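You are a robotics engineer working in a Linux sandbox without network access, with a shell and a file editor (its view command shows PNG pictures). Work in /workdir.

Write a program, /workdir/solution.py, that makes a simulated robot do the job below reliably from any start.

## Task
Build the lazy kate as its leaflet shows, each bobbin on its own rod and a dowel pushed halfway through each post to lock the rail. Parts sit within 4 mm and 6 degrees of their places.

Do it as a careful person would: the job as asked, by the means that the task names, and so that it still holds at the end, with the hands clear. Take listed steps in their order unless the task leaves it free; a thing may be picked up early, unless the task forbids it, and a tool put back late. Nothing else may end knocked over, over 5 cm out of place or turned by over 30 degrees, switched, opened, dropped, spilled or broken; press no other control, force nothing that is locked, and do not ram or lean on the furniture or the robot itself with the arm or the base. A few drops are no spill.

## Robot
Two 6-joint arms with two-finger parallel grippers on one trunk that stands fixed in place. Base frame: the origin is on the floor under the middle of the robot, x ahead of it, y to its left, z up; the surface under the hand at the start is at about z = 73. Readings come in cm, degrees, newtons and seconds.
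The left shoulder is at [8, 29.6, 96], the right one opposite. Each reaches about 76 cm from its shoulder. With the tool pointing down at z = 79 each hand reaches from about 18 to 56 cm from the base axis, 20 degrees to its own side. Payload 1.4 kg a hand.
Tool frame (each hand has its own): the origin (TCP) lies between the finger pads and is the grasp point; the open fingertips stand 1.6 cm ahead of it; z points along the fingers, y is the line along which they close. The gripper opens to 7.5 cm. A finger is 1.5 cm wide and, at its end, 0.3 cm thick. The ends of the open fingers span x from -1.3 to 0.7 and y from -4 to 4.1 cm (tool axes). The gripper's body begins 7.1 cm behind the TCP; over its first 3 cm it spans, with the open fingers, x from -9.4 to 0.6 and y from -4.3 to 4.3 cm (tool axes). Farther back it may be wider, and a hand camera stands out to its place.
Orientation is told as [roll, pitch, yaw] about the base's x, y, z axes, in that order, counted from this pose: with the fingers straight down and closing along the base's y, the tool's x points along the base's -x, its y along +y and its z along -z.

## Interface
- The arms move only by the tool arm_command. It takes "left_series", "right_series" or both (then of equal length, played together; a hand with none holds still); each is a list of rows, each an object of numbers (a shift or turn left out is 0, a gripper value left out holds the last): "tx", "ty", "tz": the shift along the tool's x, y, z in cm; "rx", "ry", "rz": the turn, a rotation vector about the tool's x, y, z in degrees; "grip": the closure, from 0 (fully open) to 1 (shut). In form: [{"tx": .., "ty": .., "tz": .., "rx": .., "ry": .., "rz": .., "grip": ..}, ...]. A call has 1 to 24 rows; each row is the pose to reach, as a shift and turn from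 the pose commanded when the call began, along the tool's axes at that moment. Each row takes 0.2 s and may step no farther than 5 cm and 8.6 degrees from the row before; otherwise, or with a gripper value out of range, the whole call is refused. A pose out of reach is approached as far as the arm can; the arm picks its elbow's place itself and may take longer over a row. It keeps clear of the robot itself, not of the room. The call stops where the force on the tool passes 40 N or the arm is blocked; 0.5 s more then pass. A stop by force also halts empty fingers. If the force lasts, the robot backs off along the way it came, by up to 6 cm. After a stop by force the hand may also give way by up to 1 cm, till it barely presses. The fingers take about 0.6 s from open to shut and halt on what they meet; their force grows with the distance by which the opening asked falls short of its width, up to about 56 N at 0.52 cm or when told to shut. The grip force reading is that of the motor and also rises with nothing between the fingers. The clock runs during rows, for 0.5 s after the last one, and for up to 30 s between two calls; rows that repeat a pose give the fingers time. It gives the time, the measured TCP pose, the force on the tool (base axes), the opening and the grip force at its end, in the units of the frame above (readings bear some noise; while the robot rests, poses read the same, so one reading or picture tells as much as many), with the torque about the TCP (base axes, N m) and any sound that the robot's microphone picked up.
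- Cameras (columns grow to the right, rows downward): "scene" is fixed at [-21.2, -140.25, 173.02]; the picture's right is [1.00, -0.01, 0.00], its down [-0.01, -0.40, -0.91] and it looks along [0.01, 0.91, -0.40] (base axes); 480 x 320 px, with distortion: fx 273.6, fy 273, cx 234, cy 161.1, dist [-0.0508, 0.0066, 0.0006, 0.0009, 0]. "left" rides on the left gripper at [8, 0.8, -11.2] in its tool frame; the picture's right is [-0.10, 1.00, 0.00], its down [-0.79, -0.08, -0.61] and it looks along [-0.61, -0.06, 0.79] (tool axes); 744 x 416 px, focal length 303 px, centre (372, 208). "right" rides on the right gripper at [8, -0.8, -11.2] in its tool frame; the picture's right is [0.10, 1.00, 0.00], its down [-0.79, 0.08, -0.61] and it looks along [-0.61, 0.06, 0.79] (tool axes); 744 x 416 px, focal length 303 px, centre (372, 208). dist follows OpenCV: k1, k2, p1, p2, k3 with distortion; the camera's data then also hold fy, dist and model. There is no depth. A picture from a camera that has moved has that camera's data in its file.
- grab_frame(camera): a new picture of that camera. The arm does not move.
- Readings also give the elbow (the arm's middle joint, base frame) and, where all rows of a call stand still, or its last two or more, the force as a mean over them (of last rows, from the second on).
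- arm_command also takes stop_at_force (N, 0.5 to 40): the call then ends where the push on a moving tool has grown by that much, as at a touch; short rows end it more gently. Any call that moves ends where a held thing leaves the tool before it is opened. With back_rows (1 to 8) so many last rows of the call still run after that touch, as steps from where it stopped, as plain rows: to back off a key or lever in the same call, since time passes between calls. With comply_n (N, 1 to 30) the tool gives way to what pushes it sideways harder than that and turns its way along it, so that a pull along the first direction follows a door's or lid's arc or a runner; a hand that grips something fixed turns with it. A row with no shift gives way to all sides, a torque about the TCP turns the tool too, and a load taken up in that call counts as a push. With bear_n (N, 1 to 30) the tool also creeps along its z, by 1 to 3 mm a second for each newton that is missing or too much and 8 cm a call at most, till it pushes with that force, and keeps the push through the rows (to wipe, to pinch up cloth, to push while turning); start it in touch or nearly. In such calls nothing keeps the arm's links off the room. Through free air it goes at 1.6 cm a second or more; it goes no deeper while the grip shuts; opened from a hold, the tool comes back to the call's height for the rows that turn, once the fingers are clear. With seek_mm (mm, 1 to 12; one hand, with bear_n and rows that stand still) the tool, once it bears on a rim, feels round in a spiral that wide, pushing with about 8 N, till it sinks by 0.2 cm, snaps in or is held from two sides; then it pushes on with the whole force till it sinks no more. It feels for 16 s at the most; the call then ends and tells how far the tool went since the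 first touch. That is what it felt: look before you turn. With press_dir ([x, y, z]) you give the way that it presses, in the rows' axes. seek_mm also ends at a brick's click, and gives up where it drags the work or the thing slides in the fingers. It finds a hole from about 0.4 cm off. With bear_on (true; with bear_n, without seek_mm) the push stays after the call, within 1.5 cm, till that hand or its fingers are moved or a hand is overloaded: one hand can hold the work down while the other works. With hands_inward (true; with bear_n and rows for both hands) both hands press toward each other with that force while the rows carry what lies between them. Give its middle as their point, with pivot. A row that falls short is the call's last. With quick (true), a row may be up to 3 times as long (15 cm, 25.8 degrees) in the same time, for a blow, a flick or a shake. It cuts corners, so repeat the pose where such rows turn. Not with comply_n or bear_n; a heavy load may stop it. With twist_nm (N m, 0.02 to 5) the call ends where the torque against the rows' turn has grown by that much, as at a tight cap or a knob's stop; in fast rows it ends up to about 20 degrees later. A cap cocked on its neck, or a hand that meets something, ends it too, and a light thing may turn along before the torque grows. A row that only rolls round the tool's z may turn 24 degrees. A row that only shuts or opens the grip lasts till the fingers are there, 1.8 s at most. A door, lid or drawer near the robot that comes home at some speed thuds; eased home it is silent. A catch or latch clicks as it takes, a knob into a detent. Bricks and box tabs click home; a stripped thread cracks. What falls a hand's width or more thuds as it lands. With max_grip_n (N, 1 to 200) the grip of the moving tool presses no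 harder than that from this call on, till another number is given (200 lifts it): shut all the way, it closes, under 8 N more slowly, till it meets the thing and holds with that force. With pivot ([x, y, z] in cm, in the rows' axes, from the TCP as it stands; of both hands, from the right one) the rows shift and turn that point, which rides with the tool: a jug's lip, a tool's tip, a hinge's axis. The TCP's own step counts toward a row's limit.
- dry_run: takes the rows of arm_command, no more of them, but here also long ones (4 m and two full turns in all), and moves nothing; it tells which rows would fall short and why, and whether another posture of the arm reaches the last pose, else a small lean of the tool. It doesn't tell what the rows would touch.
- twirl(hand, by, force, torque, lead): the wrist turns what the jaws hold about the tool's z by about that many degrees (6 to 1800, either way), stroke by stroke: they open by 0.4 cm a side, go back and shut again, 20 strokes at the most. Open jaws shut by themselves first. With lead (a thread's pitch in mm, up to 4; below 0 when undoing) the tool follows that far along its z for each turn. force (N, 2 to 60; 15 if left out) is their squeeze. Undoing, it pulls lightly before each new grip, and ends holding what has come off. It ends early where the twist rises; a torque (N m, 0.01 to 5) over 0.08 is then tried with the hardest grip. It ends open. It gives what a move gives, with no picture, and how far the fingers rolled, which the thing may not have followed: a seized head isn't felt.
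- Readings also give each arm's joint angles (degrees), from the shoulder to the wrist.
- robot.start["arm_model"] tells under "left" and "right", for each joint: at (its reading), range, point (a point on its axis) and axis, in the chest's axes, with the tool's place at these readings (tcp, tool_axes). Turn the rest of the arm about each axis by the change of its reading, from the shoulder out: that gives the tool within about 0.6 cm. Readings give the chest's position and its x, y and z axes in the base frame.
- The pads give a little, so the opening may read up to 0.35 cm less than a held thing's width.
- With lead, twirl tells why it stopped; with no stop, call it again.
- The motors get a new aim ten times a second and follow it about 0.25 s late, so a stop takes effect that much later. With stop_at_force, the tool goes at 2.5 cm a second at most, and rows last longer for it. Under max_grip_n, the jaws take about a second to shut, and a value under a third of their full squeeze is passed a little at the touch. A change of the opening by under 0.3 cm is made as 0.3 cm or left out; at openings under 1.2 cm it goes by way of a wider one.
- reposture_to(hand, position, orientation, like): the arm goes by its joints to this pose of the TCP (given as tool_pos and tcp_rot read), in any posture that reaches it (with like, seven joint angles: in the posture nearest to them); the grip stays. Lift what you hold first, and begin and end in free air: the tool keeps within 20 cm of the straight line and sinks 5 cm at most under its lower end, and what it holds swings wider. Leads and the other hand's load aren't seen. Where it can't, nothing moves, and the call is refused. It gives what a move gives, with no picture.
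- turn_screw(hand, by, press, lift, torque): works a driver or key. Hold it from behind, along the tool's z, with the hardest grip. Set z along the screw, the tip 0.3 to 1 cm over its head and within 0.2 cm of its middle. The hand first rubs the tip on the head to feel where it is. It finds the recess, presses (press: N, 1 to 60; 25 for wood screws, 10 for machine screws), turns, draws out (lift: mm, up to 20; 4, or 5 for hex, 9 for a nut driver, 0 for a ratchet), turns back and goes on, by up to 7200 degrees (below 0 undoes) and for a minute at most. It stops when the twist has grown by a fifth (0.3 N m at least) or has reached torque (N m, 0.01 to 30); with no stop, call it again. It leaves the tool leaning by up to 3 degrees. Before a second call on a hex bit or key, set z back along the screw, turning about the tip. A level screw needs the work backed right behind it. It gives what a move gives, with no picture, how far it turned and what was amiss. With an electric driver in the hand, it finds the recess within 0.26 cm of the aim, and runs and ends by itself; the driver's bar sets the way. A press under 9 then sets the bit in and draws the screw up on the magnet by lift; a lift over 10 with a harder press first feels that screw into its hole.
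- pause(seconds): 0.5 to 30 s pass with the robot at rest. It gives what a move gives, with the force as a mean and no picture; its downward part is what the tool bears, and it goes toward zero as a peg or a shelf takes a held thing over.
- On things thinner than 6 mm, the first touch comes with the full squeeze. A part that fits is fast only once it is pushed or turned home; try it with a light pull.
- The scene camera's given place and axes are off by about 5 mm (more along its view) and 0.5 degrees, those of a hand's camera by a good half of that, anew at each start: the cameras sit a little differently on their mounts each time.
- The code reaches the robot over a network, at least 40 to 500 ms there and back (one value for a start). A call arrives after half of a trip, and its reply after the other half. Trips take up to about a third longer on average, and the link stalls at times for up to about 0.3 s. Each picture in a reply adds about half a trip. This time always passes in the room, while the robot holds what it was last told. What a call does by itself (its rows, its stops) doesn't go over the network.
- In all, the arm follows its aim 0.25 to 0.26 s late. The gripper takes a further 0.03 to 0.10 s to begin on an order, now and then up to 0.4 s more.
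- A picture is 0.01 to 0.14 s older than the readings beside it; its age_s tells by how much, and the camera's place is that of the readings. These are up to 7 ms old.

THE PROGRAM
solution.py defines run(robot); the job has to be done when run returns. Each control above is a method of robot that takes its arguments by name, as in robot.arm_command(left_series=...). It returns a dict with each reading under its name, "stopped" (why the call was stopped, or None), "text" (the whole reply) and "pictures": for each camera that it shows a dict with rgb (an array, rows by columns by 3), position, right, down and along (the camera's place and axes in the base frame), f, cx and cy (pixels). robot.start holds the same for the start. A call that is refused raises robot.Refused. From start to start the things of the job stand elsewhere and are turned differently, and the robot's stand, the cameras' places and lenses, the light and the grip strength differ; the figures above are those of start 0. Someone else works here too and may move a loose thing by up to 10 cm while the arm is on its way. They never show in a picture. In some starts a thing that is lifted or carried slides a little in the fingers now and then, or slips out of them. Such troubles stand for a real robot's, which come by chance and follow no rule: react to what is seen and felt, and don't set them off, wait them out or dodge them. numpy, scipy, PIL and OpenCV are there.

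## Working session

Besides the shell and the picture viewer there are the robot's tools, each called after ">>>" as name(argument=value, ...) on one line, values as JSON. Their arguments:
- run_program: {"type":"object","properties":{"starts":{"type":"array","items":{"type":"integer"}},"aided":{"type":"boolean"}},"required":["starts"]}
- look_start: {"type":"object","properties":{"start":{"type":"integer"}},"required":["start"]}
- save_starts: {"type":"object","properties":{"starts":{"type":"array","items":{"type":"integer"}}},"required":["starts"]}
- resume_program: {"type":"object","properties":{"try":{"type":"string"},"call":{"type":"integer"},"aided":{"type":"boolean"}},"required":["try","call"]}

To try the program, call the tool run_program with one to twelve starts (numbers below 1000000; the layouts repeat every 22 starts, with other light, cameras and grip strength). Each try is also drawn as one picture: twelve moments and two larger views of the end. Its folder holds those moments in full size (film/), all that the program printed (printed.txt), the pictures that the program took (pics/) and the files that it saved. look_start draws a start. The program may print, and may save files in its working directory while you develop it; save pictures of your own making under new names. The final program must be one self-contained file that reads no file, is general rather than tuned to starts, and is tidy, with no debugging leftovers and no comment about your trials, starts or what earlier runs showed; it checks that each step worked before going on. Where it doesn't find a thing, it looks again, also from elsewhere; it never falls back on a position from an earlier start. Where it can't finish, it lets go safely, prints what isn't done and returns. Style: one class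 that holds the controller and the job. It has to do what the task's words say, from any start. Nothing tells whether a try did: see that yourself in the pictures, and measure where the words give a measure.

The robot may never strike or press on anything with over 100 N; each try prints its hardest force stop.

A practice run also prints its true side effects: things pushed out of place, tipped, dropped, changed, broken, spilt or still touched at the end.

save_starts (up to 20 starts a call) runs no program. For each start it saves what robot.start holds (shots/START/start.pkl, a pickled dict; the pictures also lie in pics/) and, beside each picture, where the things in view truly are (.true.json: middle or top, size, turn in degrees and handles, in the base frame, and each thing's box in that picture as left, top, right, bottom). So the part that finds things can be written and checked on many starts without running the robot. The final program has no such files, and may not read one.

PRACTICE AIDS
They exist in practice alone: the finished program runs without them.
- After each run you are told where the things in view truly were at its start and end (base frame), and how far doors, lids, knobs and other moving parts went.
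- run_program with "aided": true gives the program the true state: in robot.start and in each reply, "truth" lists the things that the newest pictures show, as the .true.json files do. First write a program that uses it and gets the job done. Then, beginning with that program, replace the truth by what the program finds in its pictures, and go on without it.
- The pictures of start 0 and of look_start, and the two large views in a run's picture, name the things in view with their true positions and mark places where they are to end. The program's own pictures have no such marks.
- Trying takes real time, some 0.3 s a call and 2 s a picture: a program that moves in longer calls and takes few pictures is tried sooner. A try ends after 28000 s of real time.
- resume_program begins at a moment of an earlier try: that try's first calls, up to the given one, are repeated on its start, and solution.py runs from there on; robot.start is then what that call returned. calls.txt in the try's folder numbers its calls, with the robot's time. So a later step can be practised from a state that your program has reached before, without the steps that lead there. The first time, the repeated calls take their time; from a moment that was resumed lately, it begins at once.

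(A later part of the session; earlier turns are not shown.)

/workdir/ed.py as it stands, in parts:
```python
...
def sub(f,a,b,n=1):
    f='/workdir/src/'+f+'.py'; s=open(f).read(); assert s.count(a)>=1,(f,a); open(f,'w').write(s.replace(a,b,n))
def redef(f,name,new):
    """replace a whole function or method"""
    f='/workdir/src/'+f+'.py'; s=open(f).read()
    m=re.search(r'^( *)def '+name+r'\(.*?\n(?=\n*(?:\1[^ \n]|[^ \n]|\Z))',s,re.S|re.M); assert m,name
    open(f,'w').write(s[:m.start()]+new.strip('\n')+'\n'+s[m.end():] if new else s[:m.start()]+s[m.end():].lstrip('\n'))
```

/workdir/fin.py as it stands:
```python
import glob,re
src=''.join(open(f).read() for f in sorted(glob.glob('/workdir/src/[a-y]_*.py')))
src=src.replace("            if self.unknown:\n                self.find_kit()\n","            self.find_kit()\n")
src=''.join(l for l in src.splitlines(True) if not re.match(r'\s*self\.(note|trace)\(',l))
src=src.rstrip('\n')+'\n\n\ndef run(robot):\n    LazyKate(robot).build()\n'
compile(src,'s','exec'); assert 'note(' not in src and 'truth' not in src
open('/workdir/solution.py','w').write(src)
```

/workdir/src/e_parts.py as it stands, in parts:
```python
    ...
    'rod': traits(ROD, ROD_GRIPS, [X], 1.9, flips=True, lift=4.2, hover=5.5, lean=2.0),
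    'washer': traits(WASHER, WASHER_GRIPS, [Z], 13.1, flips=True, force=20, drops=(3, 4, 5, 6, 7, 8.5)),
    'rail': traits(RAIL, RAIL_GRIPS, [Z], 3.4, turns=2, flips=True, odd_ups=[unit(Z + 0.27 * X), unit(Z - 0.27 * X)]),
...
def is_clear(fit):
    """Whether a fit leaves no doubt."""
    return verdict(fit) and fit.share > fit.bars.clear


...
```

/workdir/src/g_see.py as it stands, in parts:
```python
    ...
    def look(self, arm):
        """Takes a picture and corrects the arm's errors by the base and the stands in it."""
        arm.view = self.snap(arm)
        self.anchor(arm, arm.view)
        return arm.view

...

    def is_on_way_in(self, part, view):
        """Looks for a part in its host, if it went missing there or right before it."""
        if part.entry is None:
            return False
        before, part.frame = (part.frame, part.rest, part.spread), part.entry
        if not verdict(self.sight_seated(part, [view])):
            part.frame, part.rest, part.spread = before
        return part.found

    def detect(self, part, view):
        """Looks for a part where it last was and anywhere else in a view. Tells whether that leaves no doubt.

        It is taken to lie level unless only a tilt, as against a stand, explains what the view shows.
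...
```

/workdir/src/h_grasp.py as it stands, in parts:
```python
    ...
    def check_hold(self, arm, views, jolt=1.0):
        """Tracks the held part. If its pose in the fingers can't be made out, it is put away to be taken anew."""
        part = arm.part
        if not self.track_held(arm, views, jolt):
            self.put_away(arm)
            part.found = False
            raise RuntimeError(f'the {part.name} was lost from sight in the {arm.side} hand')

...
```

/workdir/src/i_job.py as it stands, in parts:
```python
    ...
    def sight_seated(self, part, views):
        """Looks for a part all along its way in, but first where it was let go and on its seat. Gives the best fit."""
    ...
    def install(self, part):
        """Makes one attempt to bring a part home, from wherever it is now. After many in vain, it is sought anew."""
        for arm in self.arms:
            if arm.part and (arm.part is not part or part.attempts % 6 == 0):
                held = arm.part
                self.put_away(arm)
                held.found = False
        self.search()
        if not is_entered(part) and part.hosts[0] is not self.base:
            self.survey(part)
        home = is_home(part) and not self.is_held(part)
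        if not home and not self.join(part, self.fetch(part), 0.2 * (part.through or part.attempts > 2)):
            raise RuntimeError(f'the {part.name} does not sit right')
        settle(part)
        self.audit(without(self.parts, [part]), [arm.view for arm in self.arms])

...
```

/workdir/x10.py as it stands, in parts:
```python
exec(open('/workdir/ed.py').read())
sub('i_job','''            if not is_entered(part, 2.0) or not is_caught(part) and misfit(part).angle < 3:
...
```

```bash
cd /workdir; cp -r src src_041; cat > /tmp/e.py <<'EOF'
exec(open('/workdir/ed.py').read())
redef('g_see','is_on_way_in','''
    def is_on_way_in(self, part, view):
        """Looks for a part in its host, if it went missing there or right before it."""
        if part.entry is None:
            return False
        before, part.frame = (part.frame, part.rest, part.spread), part.entry
        fit = self.sight_seated(part, [view])
        part.found = bool(is_clear(fit) and fit.count >= 30)
        if not part.found:
            part.frame, part.rest, part.spread = before
        return part.found
''')
sub('i_job','''            if arm.part and (arm.part is not part or part.attempts % 6 == 0):
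                held = arm.part
''','''            if arm.part is part and part.attempts % 6:
                self.check_hold(arm, [self.look(arm)])
            elif arm.part:
                held = arm.part
''')
sub('e_parts','''13.1, flips=True, force=20, drops=(3, 4, 5, 6, 7, 8.5)),''','''13.1, flips=True, force=20, drops=(3, 4, 5, 6, 7, 8.5), odd_ups=[X]),''')
EOF
python /tmp/e.py; cat t69.py; grep -n "BARS" -A4 src/c_vision.py | head -30; sed -n 286,345p src/e_parts.py
```

```text
exec(open('/workdir/offlib.py').read())
d,S,P=run_views('040_start147'); k=load_ck(d)
LazyKate.note=lambda s,*a:print('  ',*a)
rail=k.parts[11]
s0=next(s for s in S if s['n']==527)
for ns in ([531],[533],[535],[537],[539],[541],[543],[533,535],[531,533]):
    V=[]
    for n in ns:
        v,s=get_view(S,P,n); v.arm=k.left if s['side']=='left' else k.right; V.append(v)
    set_state(k,s); rail.frame=s0['parts'][11][0]; t=time.time()
    print(ns,is_lined_up(rail)); f=k.sight_seated(rail,V); print('   ->',rail.found,round(f.share,2),f.count,vars(misfit(rail)),is_caught(rail),round(time.time()-t,1))
12:PLAIN_BARS = SimpleNamespace(even=0.5, there=0.52, found=0.6, clear=0.7)
13:BARS = {'steel': SimpleNamespace(even=0.2, there=0.35, found=0.3, clear=0.45),
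14-        'silver': SimpleNamespace(even=0.3, there=0.42, found=0.55, clear=0.62)}
15-
16-
17-def as_seen(solid, frame, eye):
--
310:    bars = BARS.get(as_seen(thing.solids[0], frame, Z).colour, PLAIN_BARS)
311-    result = SimpleNamespace(share=0.0, count=0, spread=spread, frame=frame, bars=bars)
312-    for width in (7, 4.5, 3, 2, 2):
313-        sightings = [(view, outline(view, [moved], scene, 3.0)) for view in views]
314-        sightings = [(view, edges) for view, edges in sightings if len(edges.points) > 3]


def novelty(shun):
    """A merit of lines of sight: steep, and along none of some others."""
    return lambda rays: unlike(shun)(rays) - 2 * rays[:, 2]


def crossing(way, other):
    """A merit of lines of sight: square to another one, when both are seen along a way."""
    return lambda rays: 5 * np.linalg.norm(cross(unit(cross(rays, way)), unit(cross(other, way))), axis=1)


def parallax(way, shun):
    """A merit of lines of sight: beside the last of some others, they range a thing that lies along a way."""
    return lambda rays: novelty(shun)(rays) + 0.7 * crossing(way, shun[-1])(rays)


def broadside(way):
    """A merit of lines of sight: square to a way."""
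    return lambda rays: -8 * np.abs(rays @ way)


def extremes(part):
    """Points at a part's middle and near its ends."""
    reach = np.array([0, part.bulk.half[1], part.length / 2]) - 0.2
    signs = np.array([(0, 0, 0), (0, 1, 1), (0, -1, 1), (0, 1, -1), (0, -1, -1)])
    return carry(part.frame, part.middle + signs * reach)


def shows(view, points, scene):
    """Which points a view shows from near enough, with nothing before them."""
    eye = view.frame[:3, 3]
    (pixels, depth), distance = project(view, points), np.linalg.norm(points - eye, axis=1)
    uncovered = cast(scene, eye, unit(points - eye))[0] > distance - 1
    return in_sight(view, pixels, 6) & (depth > 0) & (distance < 52) & uncovered


def resting_poses(part, up, step):
    """The poses of a part that lies with one of its axes up on a level surface at z = 0, its middle over the origin."""
    axes = Rotation.align_vectors([Z], [up])[0].as_matrix()
    span = 1 if part.round and abs(up[2]) == 1 else 180 if abs(up[2]) > 0.9 or part.twins[-1, 2, 2] < 0 else 360
    height = ((part.middle - part.corners) @ up).max()
    return [pose(height * Z, turn(yaw * Z) @ axes) @ pose(-part.middle) for yaw in range(0, span, step)]


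def poises(part, rest, fall):
    """Poses, with their merits, from which a part comes to a resting one: rolled, raised or tipped up at one end.

    A round part on its side may roll on, so it is kept from the table's front edge.
    """
    middle, tip = carry(rest, part.middle), cross(rest[:3, 2], Z)
    rolling = part.round and abs(rest[2, 2]) < 0.5
    pitch = np.degrees(np.arcsin(min(2 * fall / part.length, 0.6)))
    return [(twisted(rest @ pose(axes=turn(roll * Z)), np.r_[(fall + abs(roll) / 80) * Z, angle * tip], middle),
             abs(angle) / 30 - abs(roll) / 10 - rolling * (3 + 3 * (middle[0] < -5)))
            for roll, angle in product(part.rolls, {0, pitch, -pitch})]


def pushing_ways(part):
    """Level ways in which a part can be pushed without glancing off: a long one only along or across itself."""
```

```bash
cd /workdir; cat inj3.py; cat mk.py; cat dbg.py | head -120; ls runs | tail -12
```

```text
# practice only: lets parts fall on their way, to exercise the recovery
DROP={}; SKIP=()
_travel=LazyKate.travel; _install=LazyKate.install; _join=LazyKate.join
_approach=LazyKate.approach
def _approach2(self,arm,*a,**o):
    p=arm.part
    if p and not hasattr(p,'dropped'):
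        i=[q is p for q in self.parts].index(True); p.calls=getattr(p,'calls',0)+1
        if i in DROP and p.calls>DROP[i]:
            p.dropped=True; self.slide(arm,shifted(arm.tool,self.rng.normal(0,.15,3)+p.seat[:3,2]*self.rng.uniform(0,1.5)))
            self.note('DROP',i,p.name,carry(p.frame,p.middle),vars(misfit(p)))
            arm.part=None; self.set_gap(arm,arm.gap+.8); self.robot.pause(seconds=.5); arm.part=p; self.set_gap(arm,0)
    return _approach(self,arm,*a,**o)
def _install2(self,part):
    i=[q is part for q in self.parts].index(True)
    if i in SKIP and not hasattr(part,'skipped'):
        self.search(); part.skipped=True
    elif part.attempts>(7 if part.through else 6) or any(hasattr(h,'skipped') for h in part.hosts):
        self.note('GIVE UP',i,part.name,self.truth(part)); part.skipped=True
        for a in self.arms:
            if a.part: self.put_away(a)
        if not part.found: part.found=True; part.frame=part.rest=pose((0,0,-40)); part.loose=False
    else: return _install(self,part)
LazyKate.unseated=property(lambda s:[p for p in s.parts if not p.seated and not hasattr(p,'skipped')])
LazyKate.approach=_approach2; LazyKate.install=_install2
LazyKate.recheck_=LazyKate.recheck
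LazyKate.recheck=lambda s,p:None if hasattr(p,'skipped') else s.recheck_(p)
def main(robot):
    k=LazyKate(robot); k.rng=np.random.default_rng(int(np.asarray(robot.start['pictures']['scene']['rgb']).sum()))
    for g,p in (((0,1),.6),((2,3,4),.7),((5,6,7),.8),((8,9,10),.8),((11,),.8),((12,13),.5),((14,),.5),((15,),.6)):
        if k.rng.uniform()<p: DROP[int(k.rng.choice(g))]=int(k.rng.integers(3))
    k.build()
import glob,sys
src=''.join(open(f).read() for f in sorted(glob.glob('/workdir/src/[a-y]_*.py')))
out=src+'\n'+open('/workdir/dbg.py').read()+'\n'+''.join(open(f).read() for f in sys.argv[1:])
compile(out,'s','exec')
open('/workdir/solution.py','w').write(out)
import pickle, time, traceback, os, zlib
np.set_printoptions(precision=2, suppress=True, linewidth=250, legacy='1.25')
class Rec:
    def __init__(s, robot): s.r=robot; s.start=robot.start; s.Refused=robot.Refused; s.n=0; s.truth=robot.start.get('truth'); s.pics=0; s.states=[]; s.t=0
    def __getattr__(s, name):
        f=getattr(s.r,name)
        def g(**kw):
            rep=f(**kw); s.n+=1; s.t=rep.get('time',s.t)
            if name=='grab_frame': s.pics+=1
            if rep.get('truth'): s.truth=rep['truth']
            return rep
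        return g
OUT=open('notes.txt','w')
def _fmt(a):
    if isinstance(a,dict): return ' '.join(f'{k}={v:.2f}' for k,v in a.items())
    return a
def _note(self,*a): print(f'[{self.robot.n}]',*map(_fmt,a),file=OUT,flush=True)
def _trace(self,arm,rows,options,r):
    s=arm.side
    extra=[l for l in r['text'].split('\n') if l.strip() and not any(l.startswith(k) for k in ('time','left_','right_','chest','truth','  ','left joints','right joints'))]
    self.note(f"t={r['time']} {s} n={len(rows)} {({a:b for a,b in options.items() if a!='press_dir'} or '')} tool={arm.tool[:3,3]} F={r[s+'_wrist_force']} gap={arm.gap}",*(['STOP',r['stopped']] if r['stopped'] else []), ' | '.join(extra)[:400])
def _truth(self,part):
    T=self.robot.truth
    if not T: return ''
    T=T['things'] if isinstance(T,dict) else T
    c=inverse(self.left.foot)[:3,3]; K=np.array([41.5 if c[0]<44 else 46.5,round((c[1]-3)/5)*5+3,73.9])
    key={'base':'kate base','rod':'steel','post':'post','rail':'top rail','peg':'tension peg'}.get(part.name,part.name.split()[0]+(' plying' if 'bobbin' in part.name else ''))
    m=carry(part.frame,part.middle); L=[(np.array(t['centre'])-K,t['tilt']) for t in T if key in t['name'] and not (part.name=='rail' and 0)]
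    if not L: return 'est %s'%m
    p,tl=min(L,key=lambda e:np.linalg.norm(e[0]-m)); return f'est {m} true {p} tilt {tl}'
def _save(self,part):
    r=self.robot; self.robot=None; name=f'ck_{r.n}.pkl'
    pickle.dump(dict(vars(self)),open(name,'wb')); self.robot=r; return f'{name} t={r.t} cpu={time.process_time():.0f}'
_look=LazyKate.look
def _look2(self,arm):
    v=_look(self,arm); r=self.robot
    if hasattr(r,'states'): r.states.append(dict(n=r.n,pic=r.pics,side=arm.side,frame=v.frame,hidden=zlib.compress(np.packbits(v.hidden).tobytes()),parts=[(p.frame,p.found) for p in self.parts],base=self.base.frame,tool=arm.tool,gap=arm.gap,truth=r.truth))
    return v
LazyKate.note=_note; LazyKate.trace=_trace; LazyKate.truth=_truth; LazyKate.save=_save; LazyKate.look=_look2
def restore(robot,path):
    k=LazyKate.__new__(LazyKate); vars(k).update(pickle.load(open(path,'rb'))); k.robot=robot
    k.table.solids=TABLE; k.board.solids=BOARD; k.base.solids=BASE; k.leaflet.solids=LEAFLET
    k.base.doubt=IN_FENCE; k.base.lean=0.0; k.ground=[k.board,k.base,k.table]
    for a in k.arms: a.barred=getattr(a,'barred',[])
    fresh=list_parts(k.base)
    for p,f in zip(k.parts,fresh): vars(p).update(KINDS[p.name]); p.seat=f.seat; [setattr(p,a,b) for a,b in vars(f).items() if not hasattr(p,a)]
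    return k
def main(robot): LazyKate(robot).build()
def run(robot):
    rec=Rec(robot); t0=time.time(); c0=time.process_time()
    try: main(rec)
    except Exception: traceback.print_exc(file=OUT); print(traceback.format_exc()[-900:])
    pickle.dump(rec.states,open('states.pkl','wb'))
    print('calls',rec.n,'real',round(time.time()-t0),'cpu',round(time.process_time()-c0))
040_start149
040_start150
041_start151
041_start152
041_start153
041_start154
041_start155
041_start156
041_start157
041_start158
041_start159
041_start160
```

```bash
cd /workdir; grep -n -E "STEP|AGAIN|TROUBLE|DROP|GIVE|PLAN|NUDGE" runs/041_start158/notes.txt | cut -c1-220 | head -40
```

```text
15:[6] STEP post ck_6.pkl t=9.3 cpu=1
130:[22] PLAN post left 9.7 grip [ 0.   0.  10.5] toolz [ 0.5   0.   -0.87] drop 0.0 stop None
145:[31] PLAN post left 4.7 grip [ 0.   -0.01 10.6 ] toolz [ 0.49 -0.   -0.87] drop 0.0 stop None
158:[37] DROP 0 post [  1.26 -12.78  15.88] height=7.08 aside=0.07 angle=0.69 rise=0.00
161:[41] TROUBLE the post slipped in the left hand
162:[41] AGAIN post 
163:[41] PLAN post left 4.7 grip [ 0.05 -0.01 10.57] toolz [ 0.49  0.   -0.87] drop 0.0 stop None
323:[106] TROUBLE the post does not go in
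324:[106] AGAIN post 
325:[106] PLAN post left 4.4 grip [-0.77  0.19 17.41] toolz [ 0.75 -0.08 -0.65] drop 0.0 stop None
467:[167] TROUBLE the post does not go in
468:[167] AGAIN post 
469:[167] PLAN post left 4.4 grip [-0.83  0.18 17.29] toolz [ 0.81 -0.09 -0.58] drop 0.0 stop None
619:[231] TROUBLE the post does not go in
620:[231] AGAIN post 
621:[231] PLAN post left 4.3 grip [-0.95  0.18 17.4 ] toolz [ 0.84 -0.08 -0.53] drop 0.0 stop None
762:[292] TROUBLE the post does not go in
763:[292] AGAIN post 
789:[303] PLAN post left 3.9 grip [-0.75  0.   12.27] toolz [ 0.16  0.3  -0.94] drop 0.0 stop None
804:[312] PLAN post left 3.6 grip [-0.74  0.   12.19] toolz [ 0.15  0.3  -0.94] drop 0.0 stop None
965:[381] STEP post ck_381.pkl t=1004.4 cpu=153
966:[381] PLAN post left 9.8 grip [ 0.   0.  10.5] toolz [ 0.5   0.   -0.87] drop 0.0 stop None
982:[391] PLAN post left 4.9 grip [-0.04  0.02 10.64] toolz [ 0.49  0.   -0.87] drop 0.0 stop None
1075:[431] STEP rod ck_431.pkl t=1122.4 cpu=172
1076:[431] PLAN rod left 10.3 grip [0. 0. 7.] toolz [ 0.77  0.   -0.64] drop 0.0 stop None
1091:[440] PLAN rod left 5.0 grip [ 0.17 -0.01  7.06] toolz [ 0.76 -0.   -0.65] drop 0.0 stop None
1156:[467] STEP rod ck_467.pkl t=1201.7 cpu=181
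1157:[467] PLAN rod left 10.4 grip [0. 0. 7.] toolz [ 0.62  0.17 -0.77] drop 0.0 stop None
1172:[476] PLAN rod left 5.1 grip [0.15 0.02 6.98] toolz [ 0.61  0.17 -0.78] drop 0.0 stop None
1219:[496] STEP rod ck_496.pkl t=1256.8 cpu=188
1220:[496] PLAN rod left 9.8 grip [0. 0. 7.] toolz [ 0.74  0.2  -0.64] drop 0.0 stop None
1235:[505] PLAN rod left 4.4 grip [0.21 0.06 7.04] toolz [ 0.73  0.19 -0.65] drop 0.0 stop None
1263:[516] DROP 4 rod [ 1.15  6.88 10.72] height=2.73 aside=0.11 angle=0.68 rise=0.00
1320:[543] TROUBLE the rod does not sit right
1321:[543] AGAIN rod 
1322:[543] PLAN rod right 9.2 grip [ 0.  0. 10.] toolz [ 0.68  0.37 -0.63] drop 0.0 stop None
1340:[552] PLAN rod right 4.8 grip [ 0.05  0.03 10.1 ] toolz [ 0.67  0.35 -0.65] drop 0.0 stop None
1357:[560] STEP washer ck_560.pkl t=1382.3 cpu=203
1368:[565] PLAN washer left 6.1 grip [-0.21  0.37  1.16] toolz [ 0.21 -0.37 -0.91] drop 6 stop None
1385:[574] PLAN washer left 2.2 grip [-0.28  0.46  1.07] toolz [ 0.21 -0.35 -0.91] drop 5 stop None
```

```bash
cd /workdir; grep -n -E "STEP|AGAIN|TROUBLE|DROP|GIVE|PLAN|NUDGE" runs/041_start154/notes.txt | cut -c1-220 | head -20;  grep -n -E "STEP|AGAIN|TROUBLE|DROP|GIVE|PLAN|NUDGE" runs/041_start151/notes.txt | cut -c1-220 | head -30
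```

```text
15:[6] STEP post ck_6.pkl t=8.3 cpu=1
134:[22] PLAN post left 9.6 grip [ 0.   0.  10.5] toolz [ 0.64  0.   -0.77] drop 0.0 stop None
149:[31] PLAN post left 4.6 grip [ 0.15 -0.01 10.48] toolz [ 0.63 -0.   -0.77] drop 0.0 stop None
178:[43] DROP 0 post [  1.32 -12.94  11.76] height=2.96 aside=0.17 angle=0.07 rise=0.00
299:[95] TROUBLE the post does not go in
300:[95] AGAIN post 
301:[95] PLAN post left 4.3 grip [-0.01  0.   13.18] toolz [ 0.89 -0.05 -0.44] drop 0.0 stop None
362:[121] STEP post ck_121.pkl t=252.0 cpu=51
363:[121] PLAN post left 9.9 grip [ 0.   0.  10.5] toolz [ 0.5   0.   -0.87] drop 0.0 stop None
379:[131] PLAN post left 5.0 grip [-0.15 -0.   10.52] toolz [ 0.49  0.   -0.87] drop 0.0 stop None
426:[151] STEP rod ck_151.pkl t=306.2 cpu=60
427:[151] PLAN rod left 10.3 grip [0. 0. 7.] toolz [ 0.77  0.   -0.64] drop 0.0 stop None
442:[160] PLAN rod left 4.9 grip [ 0.17 -0.    7.17] toolz [ 0.76  0.   -0.65] drop 0.0 stop None
471:[172] DROP 2 rod [ 1.24 -7.08 10.79] height=2.79 aside=0.03 angle=0.42 rise=0.00
530:[199] STEP rod ck_199.pkl t=392.4 cpu=69
531:[199] PLAN rod left 10.4 grip [0. 0. 7.] toolz [ 0.62  0.17 -0.77] drop 0.0 stop None
546:[208] PLAN rod left 5.1 grip [0.2  0.03 7.  ] toolz [ 0.61  0.17 -0.77] drop 0.0 stop None
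593:[228] STEP rod ck_228.pkl t=440.6 cpu=74
594:[228] PLAN rod left 9.9 grip [0. 0. 7.] toolz [ 0.74  0.2  -0.64] drop 0.0 stop None
609:[237] PLAN rod left 4.5 grip [0.09 0.02 7.03] toolz [ 0.73  0.2  -0.65] drop 0.0 stop None
15:[6] STEP post ck_6.pkl t=8.6 cpu=2
151:[26] PLAN post left 8.6 grip [ 0.   0.  10.5] toolz [ 0.87  0.   -0.5 ] drop 0.0 stop None
166:[35] PLAN post left 4.3 grip [ 0.03 -0.   10.48] toolz [ 0.86 -0.   -0.52] drop 0.0 stop None
180:[41] DROP 0 post [  1.19 -12.69  15.24] height=6.45 aside=0.12 angle=1.01 rise=0.00
183:[45] TROUBLE the post slipped in the left hand
184:[45] AGAIN post 
185:[45] PLAN post left 4.2 grip [ 0.06 -0.01 10.48] toolz [ 0.87 -0.01 -0.5 ] drop 0.0 stop None
219:[62] TROUBLE the post was lost from sight in the left hand
220:[62] AGAIN post 
240:[67] PLAN post left 9.7 grip [0.8  0.   8.07] toolz [ 0.   -0.09 -1.  ] drop None stop [[  0.     1.     0.  ]
266:[83] PLAN post left 6.8 grip [ 0.69 -0.   12.4 ] toolz [-0.04 -0.48 -0.87] drop 0.0 stop None
282:[93] PLAN post left 4.3 grip [ 0.63  0.02 12.36] toolz [ 0.01 -0.48 -0.88] drop 0.0 stop None
331:[115] STEP post ck_115.pkl t=241.1 cpu=39
332:[115] PLAN post left 9.9 grip [ 0.   0.  10.5] toolz [ 0.5   0.   -0.87] drop 0.0 stop None
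348:[125] PLAN post left 4.9 grip [ 0.01 -0.01 10.53] toolz [ 0.5   0.   -0.87] drop 0.0 stop None
395:[145] STEP rod ck_145.pkl t=293.6 cpu=47
396:[145] PLAN rod left 10.3 grip [0. 0. 7.] toolz [ 0.74 -0.2  -0.64] drop 0.0 stop None
411:[154] PLAN rod left 5.0 grip [ 0.01 -0.02  7.16] toolz [ 0.72 -0.24 -0.65] drop 0.0 stop None
483:[184] STEP rod ck_184.pkl t=361.3 cpu=56
484:[184] PLAN rod left 10.4 grip [0. 0. 7.] toolz [ 0.64  0.   -0.77] drop 0.0 stop None
499:[193] PLAN rod left 5.0 grip [ 0.19 -0.01  7.23] toolz [ 0.63 -0.04 -0.77] drop 0.0 stop None
547:[213] STEP rod ck_213.pkl t=410.6 cpu=62
548:[213] PLAN rod left 9.7 grip [0. 0. 7.] toolz [ 0.77  0.   -0.64] drop 0.0 stop None
563:[222] PLAN rod left 4.3 grip [0.1  0.01 7.12] toolz [ 0.76 -0.   -0.65] drop 0.0 stop None
582:[230] DROP 4 rod [ 1.22  7.15 11.54] height=3.54 aside=0.18 angle=0.70 rise=0.00
770:[305] TROUBLE the rod does not go in
771:[305] AGAIN rod 
772:[305] PLAN rod left 7.3 grip [ 0.14 -0.    8.14] toolz [ 0.98 -0.04 -0.2 ] drop None stop [[-0.   -1.    0.  ]
784:[312] PLAN rod left 7.3 grip [-1.39  0.    7.38] toolz [ 0.   -0.07 -1.  ] drop None stop [[-0.   -1.    0.  ]
810:[328] PLAN rod left 7.4 grip [-1.33  0.36  7.26] toolz [ 0.26 -0.18 -0.95] drop None stop [[ 0.    1.   -0.  ]
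```

```bash
cd /workdir; cat inj2.py; python fin.py; awk 'length>120' solution.py; wc solution.py; python -m pyflakes solution.py 2>&1 | head; timeout 500 python t16.py 104 | tail -5
```

```text
# practice only: lets parts fall on their way, to exercise the recovery
DROP={}; SKIP=()
_travel=LazyKate.travel; _install=LazyKate.install; _join=LazyKate.join
def _join2(self,part,plan,stir):
    self.carrying=True
    try: return _join(self,part,plan,stir)
    finally: self.carrying=False
def _travel2(self,arm,tool,may_park=True):
    p=arm.part
    if p and getattr(self,'carrying',0) and not hasattr(p,'dropped'):
        p.dropped=True; i=[q is p for q in self.parts].index(True)
        if self.rng.uniform()<DROP.get(i,0):
            hold=arm.hold; fr=tool@hold; mid=carry(fr,p.middle); low=carry(fr,p.corners)[:,2].min()
            for _ in range(60):
                u=self.rng.uniform
                x,y=[(u(-9,-5.5),u(-15,15)),(u(6,11),u(-15,15)),(u(-5,5),self.rng.choice([-1,1])*u(16,19)),(u(-5,5),u(-15,15))][self.rng.integers(4)]
                T=np.array([shifted(tool,(x-mid[0],y-mid[1],h-low)) for h in (3.5,5,7,10,13,17,20)])
                J=joints_for(arm,T); ok=(joint_room(arm.linkage,J)>5)&(self.room_for(arm,J,arm.gap+1.5,load=load_balls(arm))>1.0)
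                ok&=np.array([ball_clearance(arm_balls(arm,j[None],arm.gap,load_balls(arm)),own_balls(self.other(arm))).min()>4 for j in J])
                route=self.find_route(arm,J[np.argmax(ok)]) if ok.any() else None
                if route is not None:
                    self.play(arm,self.paced(arm,route),rest=1); self.note('DROP',i,p.name,carry(p.frame,p.middle))
                    arm.part=None; self.set_gap(arm,arm.gap+1.2); self.robot.pause(seconds=.5); arm.part=p; self.set_gap(arm,0)
                    break
    return _travel(self,arm,tool,may_park)
def _install2(self,part):
    i=[q is part for q in self.parts].index(True)
    if i in SKIP and not hasattr(part,'skipped'):
        self.search(); part.skipped=True
    elif part.attempts>(7 if part.through else 6) or any(hasattr(h,'skipped') for h in part.hosts):
        self.note('GIVE UP',i,part.name,self.truth(part)); part.skipped=True
        for a in self.arms:
            if a.part: self.put_away(a)
        if not part.found: part.found=True; part.frame=part.rest=pose((0,0,-40)); part.loose=False
    else: return _install(self,part)
LazyKate.unseated=property(lambda s:[p for p in s.parts if not p.seated and not hasattr(p,'skipped')])
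LazyKate.travel=_travel2; LazyKate.install=_install2; LazyKate.join=_join2
LazyKate.recheck_=LazyKate.recheck
LazyKate.recheck=lambda s,p:None if hasattr(p,'skipped') else s.recheck_(p)
def main(robot):
    k=LazyKate(robot); k.rng=np.random.default_rng(int(np.asarray(robot.start['pictures']['scene']['rgb']).sum()))
    for g,p in (((0,1),.3),((2,3,4),1),((5,6,7),1),((8,9,10),1),((12,13),.5),((14,),1),((15,),1)): DROP[int(k.rng.choice(g))]=p
    k.build()
  2504  16524 133785 solution.py
python3.13: No module named pyflakes
The lazy kate is built.
104 | rows | 2189 | calls | 217 | looks | 301 | cpu 8 | was z1.1 t35 d7 | was z1.2 t25 d6 | was z1.2 t15 d5 | yel z7.8 t35 d0.1 | blu z7.8 t25 d2.0 | red z7.8 t45 d2.0 | red bobbin ('route', 'right', 60, 57.2, 4) | dowel ('TROUBLE', RuntimeError('the dowel does not sit right')) | dowel ('TROUBLE', RuntimeError('the dowel does not sit right'))
```

```bash
cd /workdir; cp solution.py final_042.py; cp -r src src_042
```

```text
(no output)
```

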